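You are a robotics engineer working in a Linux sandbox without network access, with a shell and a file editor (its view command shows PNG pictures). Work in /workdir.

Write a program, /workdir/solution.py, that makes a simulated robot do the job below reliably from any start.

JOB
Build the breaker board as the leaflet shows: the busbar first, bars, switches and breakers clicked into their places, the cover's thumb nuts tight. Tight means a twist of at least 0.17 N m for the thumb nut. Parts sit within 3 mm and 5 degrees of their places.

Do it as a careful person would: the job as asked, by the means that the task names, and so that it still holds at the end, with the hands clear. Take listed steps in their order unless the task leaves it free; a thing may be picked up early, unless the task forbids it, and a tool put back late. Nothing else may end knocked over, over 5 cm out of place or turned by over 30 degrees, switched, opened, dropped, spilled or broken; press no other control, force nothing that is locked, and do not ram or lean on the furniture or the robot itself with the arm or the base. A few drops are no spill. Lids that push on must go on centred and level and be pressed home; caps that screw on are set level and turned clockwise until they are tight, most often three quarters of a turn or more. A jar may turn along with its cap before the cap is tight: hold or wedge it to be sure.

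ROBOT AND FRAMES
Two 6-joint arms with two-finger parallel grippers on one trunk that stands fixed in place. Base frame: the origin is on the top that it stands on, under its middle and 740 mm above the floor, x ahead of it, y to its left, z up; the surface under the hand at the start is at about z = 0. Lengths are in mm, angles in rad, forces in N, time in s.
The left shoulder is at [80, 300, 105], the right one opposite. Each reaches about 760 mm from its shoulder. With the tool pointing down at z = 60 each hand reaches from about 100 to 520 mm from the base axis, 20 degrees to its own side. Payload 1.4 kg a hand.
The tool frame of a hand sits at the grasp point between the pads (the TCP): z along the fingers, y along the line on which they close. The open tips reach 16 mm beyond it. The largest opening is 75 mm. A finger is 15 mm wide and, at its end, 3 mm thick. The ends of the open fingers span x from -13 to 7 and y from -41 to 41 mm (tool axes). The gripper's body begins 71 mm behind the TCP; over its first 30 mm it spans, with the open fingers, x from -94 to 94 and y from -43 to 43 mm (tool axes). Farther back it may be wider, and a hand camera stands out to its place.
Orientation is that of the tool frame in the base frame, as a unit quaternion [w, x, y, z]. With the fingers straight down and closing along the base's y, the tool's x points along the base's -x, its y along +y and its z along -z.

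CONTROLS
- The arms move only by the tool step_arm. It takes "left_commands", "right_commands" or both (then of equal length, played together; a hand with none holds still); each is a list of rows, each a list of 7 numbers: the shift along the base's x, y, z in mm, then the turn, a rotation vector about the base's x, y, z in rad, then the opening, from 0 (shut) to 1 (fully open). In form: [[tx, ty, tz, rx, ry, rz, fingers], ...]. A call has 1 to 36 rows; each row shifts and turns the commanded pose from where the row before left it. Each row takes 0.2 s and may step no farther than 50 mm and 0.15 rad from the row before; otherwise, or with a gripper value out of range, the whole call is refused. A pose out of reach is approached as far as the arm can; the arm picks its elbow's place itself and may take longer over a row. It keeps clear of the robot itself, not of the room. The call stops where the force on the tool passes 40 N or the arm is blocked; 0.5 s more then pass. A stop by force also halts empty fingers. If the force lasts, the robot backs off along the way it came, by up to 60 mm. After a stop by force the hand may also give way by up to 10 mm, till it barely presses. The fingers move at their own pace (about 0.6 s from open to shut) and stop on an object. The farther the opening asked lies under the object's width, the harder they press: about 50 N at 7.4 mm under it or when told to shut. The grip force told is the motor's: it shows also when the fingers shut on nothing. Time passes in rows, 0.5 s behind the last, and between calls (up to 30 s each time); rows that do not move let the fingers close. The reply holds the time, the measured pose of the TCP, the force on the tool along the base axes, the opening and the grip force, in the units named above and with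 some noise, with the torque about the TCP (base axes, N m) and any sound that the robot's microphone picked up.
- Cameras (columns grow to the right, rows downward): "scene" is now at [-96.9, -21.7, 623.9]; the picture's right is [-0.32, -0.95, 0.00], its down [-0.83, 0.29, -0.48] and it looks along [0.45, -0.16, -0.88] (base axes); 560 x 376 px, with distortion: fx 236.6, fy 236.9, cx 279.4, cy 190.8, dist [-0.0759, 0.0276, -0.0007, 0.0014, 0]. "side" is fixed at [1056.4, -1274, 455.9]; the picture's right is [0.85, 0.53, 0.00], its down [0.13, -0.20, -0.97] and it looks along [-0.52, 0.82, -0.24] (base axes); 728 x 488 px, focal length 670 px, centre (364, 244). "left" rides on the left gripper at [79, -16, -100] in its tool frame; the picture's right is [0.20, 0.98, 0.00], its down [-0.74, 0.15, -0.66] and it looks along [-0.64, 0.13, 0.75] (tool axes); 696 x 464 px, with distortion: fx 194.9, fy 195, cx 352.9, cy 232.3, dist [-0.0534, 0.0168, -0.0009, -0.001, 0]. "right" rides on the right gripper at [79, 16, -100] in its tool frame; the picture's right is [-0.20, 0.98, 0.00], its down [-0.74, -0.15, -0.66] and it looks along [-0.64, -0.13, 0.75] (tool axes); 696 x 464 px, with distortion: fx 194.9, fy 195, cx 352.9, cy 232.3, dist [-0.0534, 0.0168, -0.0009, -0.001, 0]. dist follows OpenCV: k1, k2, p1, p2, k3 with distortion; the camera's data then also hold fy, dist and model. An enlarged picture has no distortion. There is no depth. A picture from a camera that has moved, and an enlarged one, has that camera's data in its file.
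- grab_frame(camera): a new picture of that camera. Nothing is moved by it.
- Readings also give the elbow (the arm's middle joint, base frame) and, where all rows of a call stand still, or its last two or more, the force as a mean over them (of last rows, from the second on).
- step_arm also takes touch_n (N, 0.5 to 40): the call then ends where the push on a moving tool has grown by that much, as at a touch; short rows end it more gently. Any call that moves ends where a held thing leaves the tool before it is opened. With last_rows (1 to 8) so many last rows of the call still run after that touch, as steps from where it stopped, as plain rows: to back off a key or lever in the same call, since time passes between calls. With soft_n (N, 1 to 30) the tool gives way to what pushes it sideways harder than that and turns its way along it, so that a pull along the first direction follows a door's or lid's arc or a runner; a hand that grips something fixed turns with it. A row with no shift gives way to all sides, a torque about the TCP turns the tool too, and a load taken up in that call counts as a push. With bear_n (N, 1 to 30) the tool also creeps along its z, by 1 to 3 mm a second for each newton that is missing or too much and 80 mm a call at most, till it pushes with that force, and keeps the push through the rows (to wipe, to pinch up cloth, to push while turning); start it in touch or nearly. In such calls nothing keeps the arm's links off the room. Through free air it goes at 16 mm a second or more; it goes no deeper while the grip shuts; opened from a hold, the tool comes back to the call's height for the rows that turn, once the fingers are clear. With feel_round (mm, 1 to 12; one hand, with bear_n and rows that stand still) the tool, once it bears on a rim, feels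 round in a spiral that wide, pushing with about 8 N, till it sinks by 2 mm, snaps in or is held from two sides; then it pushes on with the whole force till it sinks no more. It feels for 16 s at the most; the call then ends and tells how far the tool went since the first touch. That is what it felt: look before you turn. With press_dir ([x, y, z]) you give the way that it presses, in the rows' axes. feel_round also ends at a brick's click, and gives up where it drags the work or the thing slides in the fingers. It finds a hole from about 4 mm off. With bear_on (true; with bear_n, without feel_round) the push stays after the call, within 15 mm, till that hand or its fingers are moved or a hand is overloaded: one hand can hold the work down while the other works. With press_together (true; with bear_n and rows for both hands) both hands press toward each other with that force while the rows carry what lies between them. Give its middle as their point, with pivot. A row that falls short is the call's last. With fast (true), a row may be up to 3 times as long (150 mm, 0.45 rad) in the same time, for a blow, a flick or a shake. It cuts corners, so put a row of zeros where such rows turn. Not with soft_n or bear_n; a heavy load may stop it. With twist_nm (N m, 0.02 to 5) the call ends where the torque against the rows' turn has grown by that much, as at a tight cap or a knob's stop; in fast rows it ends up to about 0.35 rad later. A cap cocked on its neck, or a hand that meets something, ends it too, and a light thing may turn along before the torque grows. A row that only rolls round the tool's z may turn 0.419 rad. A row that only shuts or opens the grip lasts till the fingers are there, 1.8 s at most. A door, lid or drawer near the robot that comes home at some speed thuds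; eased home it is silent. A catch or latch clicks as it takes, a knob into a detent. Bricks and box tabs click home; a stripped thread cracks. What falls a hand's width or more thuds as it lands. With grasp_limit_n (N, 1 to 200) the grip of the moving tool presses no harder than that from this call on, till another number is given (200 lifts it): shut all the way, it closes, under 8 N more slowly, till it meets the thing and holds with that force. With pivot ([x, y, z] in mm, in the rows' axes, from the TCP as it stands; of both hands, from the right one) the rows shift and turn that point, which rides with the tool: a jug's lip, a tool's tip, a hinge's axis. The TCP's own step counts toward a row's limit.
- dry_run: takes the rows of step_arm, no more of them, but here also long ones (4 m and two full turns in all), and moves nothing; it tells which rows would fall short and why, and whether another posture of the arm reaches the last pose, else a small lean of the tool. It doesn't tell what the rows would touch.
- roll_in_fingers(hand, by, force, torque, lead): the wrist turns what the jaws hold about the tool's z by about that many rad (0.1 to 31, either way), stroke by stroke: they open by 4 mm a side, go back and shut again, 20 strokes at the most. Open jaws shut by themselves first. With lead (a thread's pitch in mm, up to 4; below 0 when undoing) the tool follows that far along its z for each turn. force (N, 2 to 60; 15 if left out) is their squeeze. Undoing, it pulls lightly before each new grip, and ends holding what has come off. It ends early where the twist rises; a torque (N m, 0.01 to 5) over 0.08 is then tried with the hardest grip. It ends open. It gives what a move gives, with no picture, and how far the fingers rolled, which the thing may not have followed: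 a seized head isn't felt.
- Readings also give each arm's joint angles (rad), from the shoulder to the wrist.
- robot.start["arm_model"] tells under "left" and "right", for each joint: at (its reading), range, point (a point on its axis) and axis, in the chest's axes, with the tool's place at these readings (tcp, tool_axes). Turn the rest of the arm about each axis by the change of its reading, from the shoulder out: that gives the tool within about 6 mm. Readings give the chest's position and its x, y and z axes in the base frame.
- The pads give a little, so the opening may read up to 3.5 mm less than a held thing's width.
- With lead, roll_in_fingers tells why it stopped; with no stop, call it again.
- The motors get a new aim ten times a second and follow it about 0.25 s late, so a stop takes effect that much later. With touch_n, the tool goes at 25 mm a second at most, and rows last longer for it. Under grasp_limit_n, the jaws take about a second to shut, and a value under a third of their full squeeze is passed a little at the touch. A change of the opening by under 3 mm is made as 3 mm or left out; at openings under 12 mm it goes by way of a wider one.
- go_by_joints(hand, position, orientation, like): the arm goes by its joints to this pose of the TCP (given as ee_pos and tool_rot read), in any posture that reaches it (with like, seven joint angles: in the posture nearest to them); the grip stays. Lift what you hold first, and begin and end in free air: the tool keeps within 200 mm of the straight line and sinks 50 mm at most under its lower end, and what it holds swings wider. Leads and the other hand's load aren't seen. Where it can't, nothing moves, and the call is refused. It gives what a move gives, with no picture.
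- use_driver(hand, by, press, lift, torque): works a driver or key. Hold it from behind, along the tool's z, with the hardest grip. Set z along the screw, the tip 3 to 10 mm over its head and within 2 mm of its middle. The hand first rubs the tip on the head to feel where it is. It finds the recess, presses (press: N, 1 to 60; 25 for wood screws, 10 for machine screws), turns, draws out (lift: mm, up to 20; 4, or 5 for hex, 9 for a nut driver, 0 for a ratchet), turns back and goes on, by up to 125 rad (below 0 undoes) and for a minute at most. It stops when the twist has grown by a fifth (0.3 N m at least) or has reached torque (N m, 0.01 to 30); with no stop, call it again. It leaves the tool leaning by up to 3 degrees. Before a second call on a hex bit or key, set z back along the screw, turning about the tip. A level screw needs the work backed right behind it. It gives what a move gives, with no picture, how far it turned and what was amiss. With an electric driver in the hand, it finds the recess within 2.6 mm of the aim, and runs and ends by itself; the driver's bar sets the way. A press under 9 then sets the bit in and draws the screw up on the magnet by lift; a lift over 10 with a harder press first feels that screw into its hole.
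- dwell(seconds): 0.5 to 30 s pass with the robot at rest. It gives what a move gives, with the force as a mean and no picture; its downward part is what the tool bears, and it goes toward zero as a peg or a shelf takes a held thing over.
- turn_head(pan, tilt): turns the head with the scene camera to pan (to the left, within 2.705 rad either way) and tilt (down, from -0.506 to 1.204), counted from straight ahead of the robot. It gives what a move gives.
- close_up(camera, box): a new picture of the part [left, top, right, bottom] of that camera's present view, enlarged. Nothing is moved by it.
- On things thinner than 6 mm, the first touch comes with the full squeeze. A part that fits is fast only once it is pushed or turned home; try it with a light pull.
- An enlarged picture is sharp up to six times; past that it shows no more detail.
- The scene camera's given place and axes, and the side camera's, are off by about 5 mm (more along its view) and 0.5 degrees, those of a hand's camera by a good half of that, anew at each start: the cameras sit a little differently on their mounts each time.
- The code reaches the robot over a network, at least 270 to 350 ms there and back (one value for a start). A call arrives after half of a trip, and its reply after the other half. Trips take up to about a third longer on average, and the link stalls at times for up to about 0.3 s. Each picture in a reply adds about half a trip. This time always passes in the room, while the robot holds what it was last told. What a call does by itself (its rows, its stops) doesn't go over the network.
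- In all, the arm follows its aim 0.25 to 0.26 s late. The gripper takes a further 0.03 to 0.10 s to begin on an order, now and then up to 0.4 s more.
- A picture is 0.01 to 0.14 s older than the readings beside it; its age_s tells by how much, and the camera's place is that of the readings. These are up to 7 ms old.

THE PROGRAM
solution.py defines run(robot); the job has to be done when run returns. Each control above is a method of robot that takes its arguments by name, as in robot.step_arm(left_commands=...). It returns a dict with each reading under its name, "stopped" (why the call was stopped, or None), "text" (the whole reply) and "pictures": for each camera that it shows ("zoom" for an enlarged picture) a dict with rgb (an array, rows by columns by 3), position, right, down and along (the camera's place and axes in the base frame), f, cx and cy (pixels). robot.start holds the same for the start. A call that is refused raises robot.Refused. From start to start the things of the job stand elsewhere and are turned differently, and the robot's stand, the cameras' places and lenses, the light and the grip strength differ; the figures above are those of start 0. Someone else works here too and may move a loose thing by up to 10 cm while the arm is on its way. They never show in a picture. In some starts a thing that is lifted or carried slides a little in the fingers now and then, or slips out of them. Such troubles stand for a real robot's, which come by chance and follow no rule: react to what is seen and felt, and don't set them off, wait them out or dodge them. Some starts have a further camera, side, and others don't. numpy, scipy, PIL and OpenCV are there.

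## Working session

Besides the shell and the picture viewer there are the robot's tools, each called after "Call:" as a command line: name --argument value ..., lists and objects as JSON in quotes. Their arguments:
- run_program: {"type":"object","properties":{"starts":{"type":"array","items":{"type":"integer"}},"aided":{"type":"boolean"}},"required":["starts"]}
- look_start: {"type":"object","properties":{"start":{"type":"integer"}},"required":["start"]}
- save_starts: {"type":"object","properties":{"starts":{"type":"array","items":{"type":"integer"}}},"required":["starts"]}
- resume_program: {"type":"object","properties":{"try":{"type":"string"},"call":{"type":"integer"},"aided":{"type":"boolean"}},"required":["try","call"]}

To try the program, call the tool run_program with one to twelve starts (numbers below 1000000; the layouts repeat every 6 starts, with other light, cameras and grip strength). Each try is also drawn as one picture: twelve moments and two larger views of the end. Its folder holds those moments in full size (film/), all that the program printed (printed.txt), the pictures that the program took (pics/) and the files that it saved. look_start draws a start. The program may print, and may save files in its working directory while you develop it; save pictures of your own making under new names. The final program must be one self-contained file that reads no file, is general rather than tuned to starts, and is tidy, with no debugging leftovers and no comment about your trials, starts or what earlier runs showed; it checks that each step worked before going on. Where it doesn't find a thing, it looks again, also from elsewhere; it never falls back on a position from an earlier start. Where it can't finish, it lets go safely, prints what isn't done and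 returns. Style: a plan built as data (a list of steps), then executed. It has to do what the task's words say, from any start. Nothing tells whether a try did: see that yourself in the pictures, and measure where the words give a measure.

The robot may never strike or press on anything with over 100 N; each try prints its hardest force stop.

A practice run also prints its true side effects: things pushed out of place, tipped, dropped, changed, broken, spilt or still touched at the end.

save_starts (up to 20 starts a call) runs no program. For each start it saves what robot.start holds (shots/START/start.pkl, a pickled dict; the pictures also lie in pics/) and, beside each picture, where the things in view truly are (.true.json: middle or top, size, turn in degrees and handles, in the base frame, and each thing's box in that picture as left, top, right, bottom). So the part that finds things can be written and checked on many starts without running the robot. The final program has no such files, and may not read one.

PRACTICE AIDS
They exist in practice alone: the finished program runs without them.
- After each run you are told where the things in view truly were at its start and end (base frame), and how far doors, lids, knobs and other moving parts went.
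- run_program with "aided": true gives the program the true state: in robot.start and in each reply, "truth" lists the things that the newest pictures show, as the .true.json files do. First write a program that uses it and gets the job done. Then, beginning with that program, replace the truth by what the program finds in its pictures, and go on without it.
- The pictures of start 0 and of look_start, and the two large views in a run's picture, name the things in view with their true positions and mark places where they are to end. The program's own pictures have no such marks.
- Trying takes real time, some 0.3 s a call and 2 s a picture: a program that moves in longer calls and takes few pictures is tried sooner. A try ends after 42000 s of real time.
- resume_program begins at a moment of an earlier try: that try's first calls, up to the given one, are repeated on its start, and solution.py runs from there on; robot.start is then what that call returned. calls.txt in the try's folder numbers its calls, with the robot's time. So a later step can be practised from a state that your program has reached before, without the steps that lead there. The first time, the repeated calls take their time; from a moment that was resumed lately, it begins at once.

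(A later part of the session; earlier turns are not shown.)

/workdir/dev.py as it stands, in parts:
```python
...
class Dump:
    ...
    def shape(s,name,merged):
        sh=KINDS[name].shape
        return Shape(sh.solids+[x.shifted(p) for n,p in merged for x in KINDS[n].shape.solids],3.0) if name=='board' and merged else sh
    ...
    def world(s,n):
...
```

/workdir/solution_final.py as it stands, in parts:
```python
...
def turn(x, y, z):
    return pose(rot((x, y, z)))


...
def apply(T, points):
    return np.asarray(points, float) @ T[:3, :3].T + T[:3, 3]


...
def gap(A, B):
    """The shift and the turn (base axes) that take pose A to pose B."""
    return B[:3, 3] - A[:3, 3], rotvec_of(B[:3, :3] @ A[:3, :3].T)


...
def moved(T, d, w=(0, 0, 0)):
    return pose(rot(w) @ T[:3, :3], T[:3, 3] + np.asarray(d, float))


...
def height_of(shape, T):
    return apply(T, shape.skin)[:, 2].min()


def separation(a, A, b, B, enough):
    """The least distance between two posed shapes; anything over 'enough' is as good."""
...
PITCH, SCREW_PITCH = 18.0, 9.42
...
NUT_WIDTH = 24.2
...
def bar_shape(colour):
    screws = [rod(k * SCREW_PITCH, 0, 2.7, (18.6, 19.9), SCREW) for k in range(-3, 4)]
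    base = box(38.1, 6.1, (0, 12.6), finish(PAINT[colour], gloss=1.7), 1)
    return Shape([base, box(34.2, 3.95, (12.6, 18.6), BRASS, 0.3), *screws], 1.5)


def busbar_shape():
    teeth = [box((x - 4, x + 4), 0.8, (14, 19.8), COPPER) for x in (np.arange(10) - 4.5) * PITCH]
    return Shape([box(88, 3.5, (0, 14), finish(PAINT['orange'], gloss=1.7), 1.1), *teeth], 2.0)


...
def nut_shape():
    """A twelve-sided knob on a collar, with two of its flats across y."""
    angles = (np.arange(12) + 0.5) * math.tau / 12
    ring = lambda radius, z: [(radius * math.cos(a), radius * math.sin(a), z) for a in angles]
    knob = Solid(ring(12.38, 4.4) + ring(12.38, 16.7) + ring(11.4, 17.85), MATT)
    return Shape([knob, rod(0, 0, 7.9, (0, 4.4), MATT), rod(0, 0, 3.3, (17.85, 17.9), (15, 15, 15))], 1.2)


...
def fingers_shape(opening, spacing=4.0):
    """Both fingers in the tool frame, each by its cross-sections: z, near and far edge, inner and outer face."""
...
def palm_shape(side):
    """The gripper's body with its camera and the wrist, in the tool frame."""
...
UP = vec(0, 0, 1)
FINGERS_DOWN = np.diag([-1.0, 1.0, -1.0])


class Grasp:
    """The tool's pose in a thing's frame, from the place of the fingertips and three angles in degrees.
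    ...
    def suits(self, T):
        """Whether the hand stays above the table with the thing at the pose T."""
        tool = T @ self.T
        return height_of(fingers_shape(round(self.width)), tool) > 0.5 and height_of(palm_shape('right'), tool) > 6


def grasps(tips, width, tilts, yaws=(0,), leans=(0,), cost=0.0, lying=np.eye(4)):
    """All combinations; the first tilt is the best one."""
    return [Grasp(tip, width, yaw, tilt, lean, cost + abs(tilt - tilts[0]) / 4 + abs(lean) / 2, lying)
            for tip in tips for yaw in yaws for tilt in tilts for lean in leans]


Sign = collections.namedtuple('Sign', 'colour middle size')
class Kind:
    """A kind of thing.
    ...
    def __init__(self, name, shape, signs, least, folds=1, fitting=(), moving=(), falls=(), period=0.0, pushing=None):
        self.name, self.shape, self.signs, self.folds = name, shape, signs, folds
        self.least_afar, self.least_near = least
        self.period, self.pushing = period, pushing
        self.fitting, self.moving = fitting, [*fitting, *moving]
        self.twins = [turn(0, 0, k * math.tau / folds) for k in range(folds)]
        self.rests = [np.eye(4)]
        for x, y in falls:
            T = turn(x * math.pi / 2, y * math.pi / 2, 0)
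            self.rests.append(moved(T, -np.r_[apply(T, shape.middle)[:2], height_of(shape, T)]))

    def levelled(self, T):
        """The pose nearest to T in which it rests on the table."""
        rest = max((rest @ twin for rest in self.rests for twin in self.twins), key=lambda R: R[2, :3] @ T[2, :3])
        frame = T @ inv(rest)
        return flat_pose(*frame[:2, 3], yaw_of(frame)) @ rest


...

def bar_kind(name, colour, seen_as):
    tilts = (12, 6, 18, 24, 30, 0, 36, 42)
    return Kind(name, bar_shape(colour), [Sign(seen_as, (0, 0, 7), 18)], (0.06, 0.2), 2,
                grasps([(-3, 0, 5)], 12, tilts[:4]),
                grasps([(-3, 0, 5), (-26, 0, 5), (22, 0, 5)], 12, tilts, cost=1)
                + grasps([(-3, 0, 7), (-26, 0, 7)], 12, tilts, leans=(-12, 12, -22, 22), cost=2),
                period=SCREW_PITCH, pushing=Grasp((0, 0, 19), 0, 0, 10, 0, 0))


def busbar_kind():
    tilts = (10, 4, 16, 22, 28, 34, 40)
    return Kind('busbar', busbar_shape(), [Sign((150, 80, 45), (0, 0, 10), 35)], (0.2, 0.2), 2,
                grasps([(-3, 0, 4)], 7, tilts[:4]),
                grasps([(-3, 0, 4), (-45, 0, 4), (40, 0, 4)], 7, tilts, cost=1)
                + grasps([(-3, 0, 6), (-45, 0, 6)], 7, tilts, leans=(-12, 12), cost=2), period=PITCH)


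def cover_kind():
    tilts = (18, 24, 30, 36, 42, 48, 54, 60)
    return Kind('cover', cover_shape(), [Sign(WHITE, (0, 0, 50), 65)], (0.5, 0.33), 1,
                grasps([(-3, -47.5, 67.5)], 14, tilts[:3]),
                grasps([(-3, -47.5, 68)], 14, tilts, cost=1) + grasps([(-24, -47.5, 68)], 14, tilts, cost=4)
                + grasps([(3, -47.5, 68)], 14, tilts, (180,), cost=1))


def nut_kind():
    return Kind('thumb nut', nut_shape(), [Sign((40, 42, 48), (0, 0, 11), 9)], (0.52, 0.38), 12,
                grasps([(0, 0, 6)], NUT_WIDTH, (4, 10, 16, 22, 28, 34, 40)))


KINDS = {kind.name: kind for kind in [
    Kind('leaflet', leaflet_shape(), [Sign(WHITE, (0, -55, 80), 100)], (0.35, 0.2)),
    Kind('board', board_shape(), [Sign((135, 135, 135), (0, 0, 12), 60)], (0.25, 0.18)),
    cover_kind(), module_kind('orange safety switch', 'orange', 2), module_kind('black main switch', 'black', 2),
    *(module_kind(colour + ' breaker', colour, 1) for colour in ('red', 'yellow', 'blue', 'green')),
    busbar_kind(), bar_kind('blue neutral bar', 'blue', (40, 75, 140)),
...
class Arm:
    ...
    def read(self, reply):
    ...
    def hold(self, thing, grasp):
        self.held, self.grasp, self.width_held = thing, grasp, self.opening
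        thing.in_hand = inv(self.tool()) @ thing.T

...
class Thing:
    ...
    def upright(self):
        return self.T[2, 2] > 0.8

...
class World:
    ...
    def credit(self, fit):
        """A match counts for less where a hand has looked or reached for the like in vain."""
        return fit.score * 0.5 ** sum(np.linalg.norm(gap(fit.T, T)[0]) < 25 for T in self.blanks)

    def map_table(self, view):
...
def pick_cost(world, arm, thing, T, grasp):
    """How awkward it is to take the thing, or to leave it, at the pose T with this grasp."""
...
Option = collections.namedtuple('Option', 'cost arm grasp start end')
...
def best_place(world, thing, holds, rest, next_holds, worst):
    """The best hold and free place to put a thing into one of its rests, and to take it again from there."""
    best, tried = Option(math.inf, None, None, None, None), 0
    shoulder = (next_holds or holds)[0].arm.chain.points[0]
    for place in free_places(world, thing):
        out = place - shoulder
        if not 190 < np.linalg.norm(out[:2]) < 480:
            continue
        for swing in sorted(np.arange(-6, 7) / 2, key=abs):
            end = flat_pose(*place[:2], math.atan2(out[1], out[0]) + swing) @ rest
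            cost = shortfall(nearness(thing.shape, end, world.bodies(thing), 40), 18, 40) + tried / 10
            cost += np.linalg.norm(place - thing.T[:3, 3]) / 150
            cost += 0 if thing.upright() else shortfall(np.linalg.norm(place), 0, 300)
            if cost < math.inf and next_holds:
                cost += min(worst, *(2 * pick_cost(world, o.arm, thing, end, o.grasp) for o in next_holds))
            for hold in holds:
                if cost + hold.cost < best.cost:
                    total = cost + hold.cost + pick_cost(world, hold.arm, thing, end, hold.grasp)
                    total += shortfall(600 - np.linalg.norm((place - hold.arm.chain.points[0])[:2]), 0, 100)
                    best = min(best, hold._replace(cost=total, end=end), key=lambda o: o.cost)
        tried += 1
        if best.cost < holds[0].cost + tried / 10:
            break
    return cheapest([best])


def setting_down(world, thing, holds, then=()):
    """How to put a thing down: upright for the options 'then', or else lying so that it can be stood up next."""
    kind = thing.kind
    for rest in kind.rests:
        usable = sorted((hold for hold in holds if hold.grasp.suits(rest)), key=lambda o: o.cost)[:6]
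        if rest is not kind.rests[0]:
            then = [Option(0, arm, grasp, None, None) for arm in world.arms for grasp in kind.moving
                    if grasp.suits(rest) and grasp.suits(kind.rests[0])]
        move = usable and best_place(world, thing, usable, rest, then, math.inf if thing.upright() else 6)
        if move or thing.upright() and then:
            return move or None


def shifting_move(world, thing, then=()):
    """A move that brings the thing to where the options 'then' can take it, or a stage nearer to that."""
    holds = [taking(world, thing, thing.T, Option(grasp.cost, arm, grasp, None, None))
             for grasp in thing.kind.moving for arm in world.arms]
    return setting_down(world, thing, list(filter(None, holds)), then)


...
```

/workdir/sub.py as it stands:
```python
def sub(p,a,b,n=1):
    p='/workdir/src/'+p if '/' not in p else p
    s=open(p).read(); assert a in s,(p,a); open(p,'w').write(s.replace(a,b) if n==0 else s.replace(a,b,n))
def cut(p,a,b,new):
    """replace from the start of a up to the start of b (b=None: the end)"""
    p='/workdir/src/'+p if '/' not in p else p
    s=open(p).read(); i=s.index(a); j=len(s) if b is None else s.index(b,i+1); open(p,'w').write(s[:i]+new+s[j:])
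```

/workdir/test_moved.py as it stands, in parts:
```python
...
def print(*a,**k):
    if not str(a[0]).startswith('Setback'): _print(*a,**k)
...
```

```bash
cd /workdir && cat src/dd_find.py; sed -n 1,46p src/c_models.py; sed -n 81,112p src/c_models.py; cat exp/tip.py
```

```text
# ---------------------------------------------------------------- finding things on the table

def table_grid(low, high, step, z=0.0):
    x, y = np.meshgrid(*(np.arange(a, b, step) for a, b in zip(low, high)))
    return np.stack([x, y, np.full(x.shape, z)], -1)


def best_first(fits):
    return sorted((f for f in fits if f.count >= 20), key=lambda f: -f.score)


def distinct(poses):
    return [T for k, T in enumerate(poses) if all(np.linalg.norm(gap(T, other)[0]) > 1 for other in poses[:k])]


def rays_over(view, shape, T):
    """Rays spread evenly over the part of a view where a body may show, and the colours found there."""
    eye, middle = view.T[:3, 3], apply(T, shape.middle)
    right = unit(np.cross(middle - eye, view.T[:3, 1]))
    across = np.array([right, unit(np.cross(middle - eye, right))]) * shape.radius
    points = middle + table_grid((-1, -1), (1, 1), 0.025).reshape(-1, 3)[:, :2] @ across
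    pixels = view.project(points)
    rays = (points - eye) / np.linalg.norm(points - eye, axis=1, keepdims=True)
    inside = view.inside(pixels)
    return rays[inside], view.sample(pixels[None])[0][inside]


def presence(view, shape, T, others):
    """From 0 to 1, whether enough of a body is in sight, and looks more like it than like the table."""
    rays, found = rays_over(view, shape, T)
    _, colour, _, owner = cast([(shape, T), *others], view.T[:3, 3], rays)
    whole, seen = (cast([(shape, T)], view.T[:3, 3], rays)[3] == 0).sum(), (owner == 0).sum()
    alike = (colour_gap(found, colour) < colour_gap(found, vec(*TABLE))) & (owner == 0)
    return min(1.0, alike.sum() / (0.55 * seen + 3)) * min(1.0, seen / (0.7 * whole + 1))


def discord(view, shape, poses, others):
    """For each of a body's poses, the share of the picture thereabouts that would look otherwise than it does."""
    eye = view.T[:3, 3]
    points = np.vstack([apply(T, shape.skin[::len(shape.skin) // 500 + 1]) for T in poses])
    points = points[view.inside(view.project(points))]
    if not len(points):
        return np.zeros(len(poses))
    found, rays = view.sample(view.project(points)[None])[0], points - eye
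    rays /= np.linalg.norm(rays, axis=1, keepdims=True)
    expected = (cast([(shape, T), *others], eye, rays)[1] for T in poses)
    return vec(*(np.minimum(1, colour_gap(found, colours) / 0.35 ** 2).mean() for colours in expected))


def way_round(view, shape, T, others):
    """Near 1 if a nearly symmetric body looks as it should at the pose T, near -1 if it is turned half round."""
    rays, found = rays_over(view, shape, T)
    this, other = (cast([(shape, P), *others], view.T[:3, 3], rays) for P in (T, T @ turn(0, 0, math.pi)))
    seen = (this[3] == 0) | (other[3] == 0)
    if seen.sum() < 50 or ((this[3] == 0) & (other[3] == 0)).sum() < 0.88 * seen.sum():
        return 0.0
    this, other, found = (np.log(colours[seen] + 25) for colours in (this[1], other[1], found))
    found -= (this + other) / 2
    found -= np.median(found, axis=0)
    return float(2 * (found * (this - other)).sum() / (((this - other) ** 2).sum() + 1))


def bare_table(view, places):
    """Which places show the table's tint in an evened view, in light or in shade."""
    pixels = view.project(places)
    return (tint_gap(view.sample(pixels), vec(*TABLE)) < 0.13 ** 2) & view.inside(pixels)


def table_outline(view, area):
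    """A function that tells how far points lie inside the largest stretch of bare table."""
    places = table_grid(*area, 10)
    _, labels, stats, _ = cv2.connectedComponentsWithStats(cv2.medianBlur(bare_table(view, places).astype(np.uint8), 3))
    sides = ConvexHull(places[labels == 1 + stats[1:, cv2.CC_STAT_AREA].argmax()][:, :2]).equations
    return lambda points: -(points[..., :2] @ sides[:, :2].T + sides[:, 2]).max(-1)


def seeds(view, sign, height, area, others, count):
    """Places at this height over the table where a patch of the sign's colour stands out."""
    step = max(2.0, sign.size / 8)
    places = table_grid(*area, step, height)
    pixels = view.project(places)
    liking = (likeness(view.sample(pixels), sign.colour) * view.inside(pixels)).astype(np.float32)
    liking *= table_outline(view, area)(places) > 35 - sign.size
    lit = liking > 0.05
    rays = places[lit] - view.T[:3, 3]
    reach = cast(others, view.T[:3, 3], rays / np.linalg.norm(rays, axis=1, keepdims=True))[0]
    liking[lit] *= reach > np.linalg.norm(rays, axis=1) + 12
    inner, outer = (cv2.GaussianBlur(liking, (0, 0), k * sign.size / step, borderType=cv2.BORDER_CONSTANT)
                    for k in (1, 2))
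    merit = inner - outer
    peaks = np.flatnonzero((merit == cv2.dilate(merit, np.ones((7, 7)))) & (merit > max(0.15 * merit.max(), 0.005)))
    return places.reshape(-1, 3)[peaks[np.argsort(-merit.flat[peaks])[:count]]]


def spot(view, kind, rest, area, others, count=5):
    """The best fit of the kind, in one of its rests, at each likely place of an evened view; the best first."""
    shape, sign, fits = kind.shape, kind.signs[0 if rest is kind.rests[0] else -1], []
    cov, patch = doubt((30, 30, 0.5), (0.3, 0.3, 8)), apply(rest, sign.middle)
    yaws = np.arange(0, math.tau / (kind.folds if abs(rest[2, 2]) > 0.5 else 1) - 0.1, math.radians(10))
    for seed in seeds(view, sign, patch[2], area, others, count):
        pixel = max(shape.radius / 35, np.linalg.norm(seed - view.T[:3, 3]) / view.focal[0])
        slide = int(max(8, min(1.2 * sign.size / pixel, 24)))
        near = view.towards(seed, pixel, int(1.6 * shape.radius / pixel) + slide + 10)
        poses = [flat_pose(*seed[:2], yaw) @ shift(-patch[0], -patch[1], 0) @ rest for yaw in yaws]
        rough = [fit_pose([near], shape, T, cov, others, reaches=(5, 3), most=300).T
                 for T in search(near, shape, poses, cov, slide, others, 4)]
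        polish = lambda T: fit_pose([view], shape, T, cov, others, reaches=(7, 4, 3), most=500)
        fine = best_first(map(polish, rough))
        if fine and kind.folds == 1:
            both = best_first([fine[0], polish(fine[0].T @ turn(0, 0, math.pi))])
            fine = sorted(both, key=lambda f: -f.score - 0.2 * way_round(view, shape, f.T, others))
        for fit in fine[:1]:
            fit = polish(polish(fit.T).T)
            fit.score *= presence(view, shape, fit.T, others)
            if all(separation(shape, fit.T, *other, 0) > -6 for other in others):
                fits.append(fit)
    inside = table_outline(view, area)
    return best_first(fit for fit in fits if inside(apply(fit.T, shape.skin)).max() > 15)


# ---------------------------------------------------------------- the kit and the robot, in mm

GREY, DARK, STEEL, SLOT = (170, 170, 165), (85, 85, 90), (135, 135, 130), (60, 60, 60)
WHITE, BLACK, SHADE, MATT = (225, 225, 220), (50, 48, 50), finish((60, 66, 70), 1), finish((42, 43, 47), 1)
BRASS, SCREW = finish((175, 140, 60), 0.35), finish((200, 200, 205), 0.5)
COPPER = finish((228, 120, 50), (0.62, 0.4, 0.25))
PAINT = {'black': BLACK, 'orange': (228, 125, 55), 'red': (200, 55, 55),
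         'yellow': (230, 195, 45), 'blue': (50, 100, 195), 'green': (55, 150, 80)}
PITCH, SCREW_PITCH = 18.0, 9.42
POST = vec(102, 62)
FINGERTIP = 16.0
NUT_WIDTH = 24.2


def board_shape():
    """x runs along the rail, y towards the holders of the bars, z up from the table."""
    solids = [box(116, 81, (0, 4.3), GREY), box(94, 17, (28.8, 30.2), STEEL), box(91.7, 14.4, (4, 28.8), GREY, 2)]
    for k in range(10):
        x = (k - 4.5) * PITCH
        solids.append(box((x - 5.45, x + 5.45), 2.45, (30.2, 30.25), SLOT))
    for a in (-1, 1):
        x = a * 48
        solids += [box((a * 116.1, a * 113), 81, (0, 22.1), GREY, 1), box(116, (a * 81, a * 77.9), (0, 22.1), GREY, 1),
                   box((a * 116, a * 138), 11.8, (0, 3), GREY), box((a * 90.7, a * 94.2), 17, (30, 41.7), DARK, 0.6),
                   box((x - 41.4, x + 41.4), (54.5, 73.5), (4, 18), DARK, 0.6),
                   box((a * 88.7, a * 91.7), (-43.4, -29.4), (4, 14), DARK, 0.6),
                   rod(*a * POST, 5.7, (4, 73), WHITE), rod(*a * POST, 3.1, (73, 87), GREY)]
        for b in (-1, 1):
            solids += [box((a * 70, a * 91.7), (-36.4 + b * 7, -36.4 + b * 4.05), (4, 14), DARK, 0.6),
                       box((x + b * 41.4, x + b * 38.4), (54.5, 73.5), (18, 22), DARK, 0.6)]
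            solids += [box((x + b * 12, x + b * 41.4), (64 + c * 9.5, 64 + c * 6.5), (18, 22), DARK, 0.6)
                       for c in (-1, 1)]
    return Shape(solids, 3.0)


def module_shape(colour, slots):
    """A switch or a breaker: a white body with a notch for the rail, a coloured nose and a lever."""
    half = slots * PITCH / 2 - 0.3
    lever = PAINT['red'] if colour == 'black' else BLACK
    return Shape([box(half, 42, (4.4, 46), WHITE, 0.5), box(half, (18.5, 42), (0, 6), WHITE, 0.5),
                  box(half, (-42, -18.5), (0, 6), WHITE, 0.5), box(half - 0.07, 22.4, (46, 66.2), PAINT[colour], 0.5),
                  box(half - 3, (-11.4, -4.7), (66.2, 74.1), lever, 1.4)], 2.0)


def stand_shape():
    """The head's pole and the feet of both arms, in the base frame."""
    ring = np.arange(8) * math.tau / 8
    pole = [(x + 22 * math.cos(a), 22 * math.sin(a), z) for x, z in ((0, 60), (-135, 500)) for a in ring]
    solids = [rod(0, 0, 56, (0, 10), GREY), rod(0, 0, 44, (10, 75), BLACK), Solid(pole, BLACK)]
    for y in (-300, 300):
        solids += [rod(60, y, 58, (0, 140), BLACK), box((22, 98), (y - 105, y + 105), (0, 6), BLACK)]
    return Shape(solids, 8.0)


@functools.lru_cache(maxsize=None)
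def fingers_shape(opening, spacing=4.0):
    """Both fingers in the tool frame, each by its cross-sections: z, near and far edge, inner and outer face."""
    sections = [(FINGERTIP, 3.9, -4.7, 0, 3.4), (8.4, 5.5, -15.4, 0, 4.2), (-9.4, 5.1, -29.2, 0.2, 7.4),
                (-55, 5.5, -65.3, 3.2, 26.2)]
    solids = []
    for a in (-1, 1):
        rings = [[(x, a * (opening / 2 + y), z)
                  for x, y in ((near, inner), (near, outer), (far, inner + 0.5 * (z < 12)), (far, inner + 2.6))]
                 for z, near, far, inner, outer in sections]
        solids += [Solid(low + high, (55, 55, 57)) for low, high in zip(rings, rings[1:])]
    return Shape(solids, spacing)


@functools.lru_cache(maxsize=None)
def palm_shape(side):
    """The gripper's body with its camera and the wrist, in the tool frame."""
    y = 16 if side == 'right' else -16
    stalk = [(x, y + b, z + c) for x, z in ((70, -112), (-20, -165)) for b in (-6, 6) for c in (-6, 6)]
    return Shape([box((-94, 7), 48, (-80, -55), BLACK), rod(-44, 0, 32, (-200, -80), BLACK, 8),
                  box((-96, -70), 22, (-120, -80), BLACK), box((62, 96), (y - 17, y + 17), (-118, -84), BLACK),
                  Solid(stalk, BLACK), box((-120, -10), 36, (-275, -135), BLACK)], 6.0)
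MAX_TROUBLES = 30
_lift, TIPPED = lift, set()
RNG = None
def lift(world, arm):
    """practice only: lays some modules over, low above the table, to rehearse standing them up again"""
    global RNG
    RNG = RNG or np.random.default_rng(int(abs(SPY.start['right_ee_pos'][2]) * 1000))
    _lift(world, arm); thing = arm.held; key = len(world.built)
    if thing.kind.name.endswith(('switch', 'breaker')) and key not in TIPPED and abs(arm.grasp.width - 44.8) < .1 and thing.upright():
        TIPPED.add(key)
        if RNG.random() < 0.6:
            T = arm.tool()
            for sign in RNG.permutation([1, -1]):
                axis = T[:3, 1] * sign * (0.62 if 'switch' in thing.kind.name else 0.45)
                goal = moved(T, (0, 0, 0), axis)
                goal = moved(goal, (12 - height_of(thing.shape, goal @ thing.in_hand)) * UP)
                q = arm.angles(goal, arm.q)
                if arm.chain.room(q) > 0.02 and clearance(world, arm, q) > 9:
                    arm.slide(goal); arm.held = None; arm.squeeze(75); log('TIPPED', thing.kind.name)
                    raise Trouble('practice: laid over')
```

```bash
cd /workdir && rm -rf src_bak8 && cp -r src src_bak8 && PYTHONPATH=. python3 - <<'E'
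from sub import *
f='src/cc_kinds.py'
sub(f,"""FINGERS_DOWN = np.diag([-1.0, 1.0, -1.0])
""","""FINGERS_DOWN = np.diag([-1.0, 1.0, -1.0])
ON_SIDE, UPSIDE_DOWN = turn(math.pi / 2, 0, 0), turn(math.pi, 0, 0)
TOPPLE = 0.25                                       # how far a small part may be tipped when it is let go, rad
""")
sub(f,"""        self.rests = [np.eye(4)]
        for x, y in falls:
            T = turn(x * math.pi / 2, y * math.pi / 2, 0)
            self.rests.append(moved(T, -np.r_[apply(T, shape.middle)[:2], height_of(shape, T)]))
""","""        self.rests = [np.eye(4)] + [self.on_table(turn(x * math.pi / 2, y * math.pi / 2, 0)) for x, y in falls]

    def on_table(self, T):
        return moved(T, -np.r_[apply(T, self.shape.middle)[:2], height_of(self.shape, T)])

    def landings(self, rest):
        \"\"\"The poses from which it settles into a rest; a low thing leaves the hand no room to roll it all the way.\"\"\"
        angles = (TOPPLE, -TOPPLE) if self.shape.high[2] < 25 else ()
        return [rest] + [self.on_table(turn(angle, 0, 0) @ rest) for angle in angles]
""")
cut(f,"def bar_kind(","def cover_kind(",'''def bar_kind(name, colour, seen_as):
    """Lying on its side, it is stood up by the ends of its brass."""
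    tilts = (12, 6, 18, 24, 30, 0, 36, 42)
    moving = grasps([(-3, 0, 5), (-26, 0, 5), (22, 0, 5)], 12, tilts, cost=1)
    moving += grasps([(-3, 0, 7), (-26, 0, 7)], 12, tilts, leans=(-12, 12, -22, 22), cost=2)
    moving += grasps([(-3, -10, -2), (-24, -10, -2)], 19.5, tilts, (0, 180), cost=6, lying=ON_SIDE)
    moving += grasps([(0, -18.3, -2.4)], 68.4, (40,), (90,), lying=ON_SIDE)
    moving += grasps([(0, -16.8, -1.9)], 68.4, (-30,), (-90,), lying=ON_SIDE)
    return Kind(name, bar_shape(colour), [Sign(seen_as, (0, 0, 7), 18)], (0.06, 0.2), 2,
                grasps([(-3, 0, 5)], 12, tilts[:4]), moving, [(1, 0)], SCREW_PITCH, Grasp((0, 0, 19), 0, 0, 10, 0, 0))


def busbar_kind():
    """Lying on its side, it is stood up by its two middle teeth."""
    tilts = (10, 4, 16, 22, 28, 34, 40)
    moving = grasps([(-3, 0, 4), (-45, 0, 4), (40, 0, 4)], 7, tilts, cost=1)
    moving += grasps([(-3, 0, 6), (-45, 0, 6)], 7, tilts, leans=(-12, 12), cost=2)
    moving += grasps([(-9, -10, -0.3), (-45, -10, -0.3)], 19.5, tilts[:5], (0, 180), cost=6, lying=ON_SIDE)
    moving += grasps([(0, -18.2, -0.4)], 62, (40,), (90,), lying=ON_SIDE)
    moving += grasps([(0, -17.9, -0.6)], 62, (-29,), (-90,), lying=ON_SIDE)
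    return Kind('busbar', busbar_shape(), [Sign((150, 80, 45), (0, 0, 10), 35)], (0.2, 0.2), 2,
                grasps([(-3, 0, 4)], 7, tilts[:4]), moving, [(1, 0)], PITCH)


''')
sub(f,"""    return Kind('thumb nut', nut_shape(), [Sign((40, 42, 48), (0, 0, 11), 9)], (0.52, 0.38), 12,
                grasps([(0, 0, 6)], NUT_WIDTH, (4, 10, 16, 22, 28, 34, 40)))
""","""    tilts = (4, 10, 16, 22, 28, 34, 40)
    moving = grasps([(0, -11, -3)], NUT_WIDTH, (*tilts, 44, -33), (90, -90), cost=6, lying=ON_SIDE)
    moving += grasps([(0, 0, -13)], NUT_WIDTH, (*tilts, -32), cost=6, lying=UPSIDE_DOWN, yaws=(90, -90))
    return Kind('thumb nut', nut_shape(), [Sign((40, 42, 48), (0, 0, 11), 9)], (0.52, 0.38), 12,
                grasps([(0, 0, 6)], NUT_WIDTH, tilts), moving, [(1, 0), (2, 0)])
""")
f='src/g_plan.py'
cut(f,"    for rest in kind.rests:\n        usable","def shifting_move(",'''    for rest in kind.rests:
        if rest is not kind.rests[0]:
            then = [Option(0, arm, grasp, None, None) for arm in world.arms for grasp in kind.moving
                    if grasp.suits(rest) and any(map(grasp.suits, kind.landings(kind.rests[0])))]
        for landing in kind.landings(rest):
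            usable = sorted((hold for hold in holds if hold.grasp.suits(landing)), key=lambda o: o.cost)[:6]
            move = usable and best_place(world, thing, usable, landing, then, math.inf if thing.upright() else 6)
            if move or thing.upright() and then:
                return move or None


''')
sub(f,"""                cost += min(worst, *(2 * pick_cost(world, o.arm, thing, end, o.grasp) for o in next_holds))
""","""                resting = thing.kind.levelled(end)
                cost += min(worst, *(2 * pick_cost(world, o.arm, thing, resting, o.grasp) for o in next_holds))
""")
f='src/f_world.py'
sub(f,"""        return fit.score * 0.5 ** sum(np.linalg.norm(gap(fit.T, T)[0]) < 25 for T in self.blanks)
""","""        alike = (np.linalg.norm(gap(fit.T, T)[0]) < 25 and fit.T[:3, 2] @ T[:3, 2] > 0.5 for T in self.blanks)
        return fit.score * 0.5 ** sum(alike)
""")
E
cat sub.py; cat > t6.py <<'E'
exec(open('/workdir/dev.py').read())
for name in ('blue neutral bar','busbar','thumb nut'):
    k=KINDS[name]; print(name)
    L=[(i,j,l) for i,r in enumerate(k.rests) for j,l in enumerate(k.landings(r))]
    for g in k.moving:
        s=[(i,j,round(height_of(palm_shape('right'),l@g.T)),round(height_of(fingers_shape(round(g.width)),l@g.T),1)) for i,j,l in L if g.suits(l)]
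        plain={i for i,j,*_ in s if j==0}
        if len({i for i,*_ in s})>1 or not plain: print('  tip',apply(g.T,(0,0,16)).round(1),'z',g.T[:3,2].round(2),'x',g.T[:3,0].round(2),'w',g.width,[tuple(map(float,x)) for x in s],'finger gap',round(separation(fingers_shape(g.width+4,1.0),g.T,k.shape,np.eye(4),9),1))
E
python3 t6.py
```

```text
def sub(p,a,b,n=1):
    p='/workdir/src/'+p if '/' not in p else p
    s=open(p).read(); assert a in s,(p,a); open(p,'w').write(s.replace(a,b) if n==0 else s.replace(a,b,n))
def cut(p,a,b,new):
    """replace from the start of a up to the start of b (b=None: the end)"""
    p='/workdir/src/'+p if '/' not in p else p
    s=open(p).read(); i=s.index(a); j=len(s) if b is None else s.index(b,i+1); open(p,'w').write(s[:i]+new+s[j:])
blue neutral bar
  tip [-3.  0.  7.] z [ 0.21 -0.37 -0.91] x [-0.98 -0.08 -0.19] w 12 [(0.0, 0.0, 52.0, 4.0), (0.0, 1.0, 69.0, 6.7), (0.0, 2.0, 35.0, 4.1), (1.0, 2.0, 9.0, 1.8)] finger gap 0.1
  tip [-3.  0.  7.] z [ 0.1  -0.37 -0.92] x [-0.99 -0.04 -0.1 ] w 12 [(0.0, 0.0, 54.0, 4.4), (0.0, 1.0, 71.0, 7.1), (0.0, 2.0, 36.0, 4.4), (1.0, 2.0, 10.0, 1.7)] finger gap 0.1
  tip [-3.  0.  7.] z [ 0.31 -0.36 -0.88] x [-0.95 -0.12 -0.29] w 12 [(0.0, 0.0, 50.0, 3.6), (0.0, 1.0, 67.0, 6.3), (0.0, 2.0, 33.0, 3.8), (1.0, 2.0, 8.0, 1.9)] finger gap 0.1
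  tip [-3.  0.  7.] z [ 0.   -0.37 -0.93] x [-1.  0.  0.] w 12 [(0.0, 0.0, 55.0, 4.8), (0.0, 1.0, 72.0, 7.5), (0.0, 2.0, 37.0, 4.7), (1.0, 2.0, 11.0, 1.6)] finger gap 0.1
  tip [-3.  0.  7.] z [ 0.67 -0.28 -0.69] x [-0.74 -0.25 -0.62] w 12 [(0.0, 1.0, 14.0, 4.9)] finger gap 0.2
  tip [-26.   0.   7.] z [ 0.21 -0.37 -0.91] x [-0.98 -0.08 -0.19] w 12 [(0.0, 0.0, 52.0, 4.0), (0.0, 1.0, 69.0, 6.7), (0.0, 2.0, 35.0, 4.1), (1.0, 2.0, 9.0, 1.8)] finger gap 0.0
  tip [-26.   0.   7.] z [ 0.1  -0.37 -0.92] x [-0.99 -0.04 -0.1 ] w 12 [(0.0, 0.0, 54.0, 4.4), (0.0, 1.0, 71.0, 7.1), (0.0, 2.0, 36.0, 4.4), (1.0, 2.0, 10.0, 1.7)] finger gap 0.2
  tip [-26.   0.   7.] z [ 0.31 -0.36 -0.88] x [-0.95 -0.12 -0.29] w 12 [(0.0, 0.0, 50.0, 3.6), (0.0, 1.0, 67.0, 6.3), (0.0, 2.0, 33.0, 3.8), (1.0, 2.0, 8.0, 1.9)] finger gap 0.0
  tip [-26.   0.   7.] z [ 0.   -0.37 -0.93] x [-1.  0.  0.] w 12 [(0.0, 0.0, 55.0, 4.8), (0.0, 1.0, 72.0, 7.5), (0.0, 2.0, 37.0, 4.7), (1.0, 2.0, 11.0, 1.6)] finger gap 0.1
  tip [-26.   0.   7.] z [ 0.67 -0.28 -0.69] x [-0.74 -0.25 -0.62] w 12 [(0.0, 1.0, 14.0, 4.9)] finger gap 0.1
  tip [ 0.  -2.4 18.3] z [ 0.   -0.77 -0.64] x [-0.   -0.64  0.77] w 68.4 [(0.0, 1.0, 22.0, 15.8), (1.0, 0.0, 19.0, 1.2), (1.0, 2.0, 57.0, 6.4)] finger gap 0.6
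  tip [ 0.  -1.9 16.8] z [-0.   -0.87 -0.5 ] x [-0.    0.5  -0.87] w 68.4 [(0.0, 1.0, 19.0, 14.5), (1.0, 0.0, 19.0, 1.9), (1.0, 2.0, 51.0, 7.0)] finger gap 0.8
busbar
  tip [ 0.  -0.4 18.2] z [ 0.   -0.77 -0.64] x [-0.   -0.64  0.77] w 62 [(0.0, 1.0, 21.0, 15.6), (1.0, 0.0, 18.0, 0.6), (1.0, 2.0, 56.0, 5.8)] finger gap 0.4
  tip [ 0.  -0.6 17.9] z [-0.   -0.87 -0.48] x [-0.    0.48 -0.87] w 62 [(0.0, 1.0, 17.0, 15.2), (1.0, 0.0, 19.0, 0.6), (1.0, 2.0, 52.0, 6.0)] finger gap 0.5
thumb nut
  tip [ 0. -3. 11.] z [ 0.   -0.77 -0.64] x [-0.   -0.64  0.77] w 24.2 [(0.0, 1.0, 15.0, 9.1), (1.0, 0.0, 24.0, 6.5), (1.0, 2.0, 59.0, 8.6)] finger gap 2.1
  tip [ 0. -3. 11.] z [ 0.   -0.72 -0.69] x [-0.   -0.69  0.72] w 24.2 [(0.0, 1.0, 23.0, 9.4), (1.0, 0.0, 14.0, 6.2), (1.0, 2.0, 50.0, 8.4)] finger gap 2.1
  tip [ 0. -3. 11.] z [-0.   -0.84  0.54] x [-0.    0.54  0.84] w 24.2 [(1.0, 0.0, 17.0, 6.4), (1.0, 1.0, 47.0, 8.6), (2.0, 2.0, 17.0, 5.6)] finger gap 2.1
  tip [ 0. -3. 11.] z [ 0.   -0.77  0.64] x [-0.   -0.64 -0.77] w 24.2 [(1.0, 0.0, 24.0, 6.5), (1.0, 1.0, 59.0, 8.4), (2.0, 2.0, 11.0, 5.4)] finger gap 2.1
  tip [ 0. -3. 11.] z [ 0.   -0.72  0.69] x [-0.   -0.69 -0.72] w 24.2 [(1.0, 0.0, 14.0, 6.2), (1.0, 1.0, 49.0, 8.2), (2.0, 2.0, 19.0, 5.8)] finger gap 2.1
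  tip [ 0. -3. 11.] z [-0.   -0.84 -0.54] x [-0.    0.54 -0.84] w 24.2 [(0.0, 1.0, 20.0, 9.2), (1.0, 0.0, 17.0, 6.4), (1.0, 2.0, 47.0, 8.8)] finger gap 2.1
  tip [ 0. -0. 13.] z [ 0.   -0.64  0.77] x [-0.    0.77  0.64] w 24.2 [(1.0, 1.0, 15.0, 9.7), (2.0, 0.0, 20.0, 2.3), (2.0, 2.0, 56.0, 5.4)] finger gap 2.1
  tip [ 0. -0. 13.] z [-0.   -0.53  0.85] x [-0.   -0.85 -0.53] w 24.2 [(1.0, 1.0, 19.0, 9.8), (2.0, 0.0, 15.0, 2.4), (2.0, 2.0, 46.0, 5.6)] finger gap 2.1
```

```bash
cd /workdir && md5sum solution.py solution_final.py && ls && wc -l src/*.py && diff -r src src_bak8
```

```text
f4a512fc946fa3e1af20e63df9c761df  solution.py
f4a512fc946fa3e1af20e63df9c761df  solution_final.py
__pycache__
bench.py
board.pkl
board2.pkl
board3.pkl
cal.pkl
dev.py
dump.py
exp
found12.pkl
found13.pkl
found14.pkl
found15.pkl
found16.pkl
found17.pkl
fr.npy
fr.py
fr2.py
kin_test.py
lg
mk
models_dev.py
mont.py
nutlook.py
o1.txt
o2.txt
orbit.pkl
pics
runs
shots
show.py
solution.py
solution_046.py
solution_final.py
src
src_bak1
src_bak2
src_bak3
src_bak4
src_bak5
src_bak6
src_bak7
src_bak8
src_old
start0
stats.py
sub.py
t.py
t2.py
t3.py
t4.py
t5.py
t6.py
test_fall.py
test_find.py
test_find2.py
test_moved.py
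test_plan.py
   140 src/a_geom.py
   163 src/b_shape.py
   112 src/c_models.py
   139 src/cc_kinds.py
   253 src/d_view.py
   120 src/dd_find.py
   285 src/e_arm.py
   234 src/f_world.py
   290 src/g_plan.py
   323 src/h_hand.py
   164 src/i_job.py
  2223 total
diff -r src/cc_kinds.py src_bak8/cc_kinds.py
7,8d6
< ON_SIDE, UPSIDE_DOWN = turn(math.pi / 2, 0, 0), turn(math.pi, 0, 0)
< TOPPLE = 0.25                                       # how far a small part may be tipped when it is let go, rad
57,65c55,58
<         self.rests = [np.eye(4)] + [self.on_table(turn(x * math.pi / 2, y * math.pi / 2, 0)) for x, y in falls]
< 
<     def on_table(self, T):
<         return moved(T, -np.r_[apply(T, self.shape.middle)[:2], height_of(self.shape, T)])
< 
<     def landings(self, rest):
<         """The poses from which it settles into a rest; a low thing leaves the hand no room to roll it all the way."""
<         angles = (TOPPLE, -TOPPLE) if self.shape.high[2] < 25 else ()
<         return [rest] + [self.on_table(turn(angle, 0, 0) @ rest) for angle in angles]
---
>         self.rests = [np.eye(4)]
>         for x, y in falls:
>             T = turn(x * math.pi / 2, y * math.pi / 2, 0)
>             self.rests.append(moved(T, -np.r_[apply(T, shape.middle)[:2], height_of(shape, T)]))
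94d86
<     """Lying on its side, it is stood up by the ends of its brass."""
96,100d87
<     moving = grasps([(-3, 0, 5), (-26, 0, 5), (22, 0, 5)], 12, tilts, cost=1)
<     moving += grasps([(-3, 0, 7), (-26, 0, 7)], 12, tilts, leans=(-12, 12, -22, 22), cost=2)
<     moving += grasps([(-3, -10, -2), (-24, -10, -2)], 19.5, tilts, (0, 180), cost=6, lying=ON_SIDE)
<     moving += grasps([(0, -18.3, -2.4)], 68.4, (40,), (90,), lying=ON_SIDE)
<     moving += grasps([(0, -16.8, -1.9)], 68.4, (-30,), (-90,), lying=ON_SIDE)
102c89,92
<                 grasps([(-3, 0, 5)], 12, tilts[:4]), moving, [(1, 0)], SCREW_PITCH, Grasp((0, 0, 19), 0, 0, 10, 0, 0))
---
>                 grasps([(-3, 0, 5)], 12, tilts[:4]),
>                 grasps([(-3, 0, 5), (-26, 0, 5), (22, 0, 5)], 12, tilts, cost=1)
>                 + grasps([(-3, 0, 7), (-26, 0, 7)], 12, tilts, leans=(-12, 12, -22, 22), cost=2),
>                 period=SCREW_PITCH, pushing=Grasp((0, 0, 19), 0, 0, 10, 0, 0))
106d95
<     """Lying on its side, it is stood up by its two middle teeth."""
108,112d96
<     moving = grasps([(-3, 0, 4), (-45, 0, 4), (40, 0, 4)], 7, tilts, cost=1)
<     moving += grasps([(-3, 0, 6), (-45, 0, 6)], 7, tilts, leans=(-12, 12), cost=2)
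<     moving += grasps([(-9, -10, -0.3), (-45, -10, -0.3)], 19.5, tilts[:5], (0, 180), cost=6, lying=ON_SIDE)
<     moving += grasps([(0, -18.2, -0.4)], 62, (40,), (90,), lying=ON_SIDE)
<     moving += grasps([(0, -17.9, -0.6)], 62, (-29,), (-90,), lying=ON_SIDE)
114c98,100
<                 grasps([(-3, 0, 4)], 7, tilts[:4]), moving, [(1, 0)], PITCH)
---
>                 grasps([(-3, 0, 4)], 7, tilts[:4]),
>                 grasps([(-3, 0, 4), (-45, 0, 4), (40, 0, 4)], 7, tilts, cost=1)
>                 + grasps([(-3, 0, 6), (-45, 0, 6)], 7, tilts, leans=(-12, 12), cost=2), period=PITCH)
126,128d111
<     tilts = (4, 10, 16, 22, 28, 34, 40)
<     moving = grasps([(0, -11, -3)], NUT_WIDTH, (*tilts, 44, -33), (90, -90), cost=6, lying=ON_SIDE)
<     moving += grasps([(0, 0, -13)], NUT_WIDTH, (*tilts, -32), cost=6, lying=UPSIDE_DOWN, yaws=(90, -90))
130c113
<                 grasps([(0, 0, 6)], NUT_WIDTH, tilts), moving, [(1, 0), (2, 0)])
---
>                 grasps([(0, 0, 6)], NUT_WIDTH, (4, 10, 16, 22, 28, 34, 40)))
diff -r src/f_world.py src_bak8/f_world.py
119,120c119
<         alike = (np.linalg.norm(gap(fit.T, T)[0]) < 25 and fit.T[:3, 2] @ T[:3, 2] > 0.5 for T in self.blanks)
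<         return fit.score * 0.5 ** sum(alike)
---
>         return fit.score * 0.5 ** sum(np.linalg.norm(gap(fit.T, T)[0]) < 25 for T in self.blanks)
diff -r src/g_plan.py src_bak8/g_plan.py
129,130c129
<                 resting = thing.kind.levelled(end)
<                 cost += min(worst, *(2 * pick_cost(world, o.arm, thing, resting, o.grasp) for o in next_holds))
---
>                 cost += min(worst, *(2 * pick_cost(world, o.arm, thing, end, o.grasp) for o in next_holds))
145a145
>         usable = sorted((hold for hold in holds if hold.grasp.suits(rest)), key=lambda o: o.cost)[:6]
148,153c148,151
<                     if grasp.suits(rest) and any(map(grasp.suits, kind.landings(kind.rests[0])))]
<         for landing in kind.landings(rest):
<             usable = sorted((hold for hold in holds if hold.grasp.suits(landing)), key=lambda o: o.cost)[:6]
<             move = usable and best_place(world, thing, usable, landing, then, math.inf if thing.upright() else 6)
<             if move or thing.upright() and then:
<                 return move or None
---
>                     if grasp.suits(rest) and grasp.suits(kind.rests[0])]
>         move = usable and best_place(world, thing, usable, rest, then, math.inf if thing.upright() else 6)
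>         if move or thing.upright() and then:
>             return move or None
```

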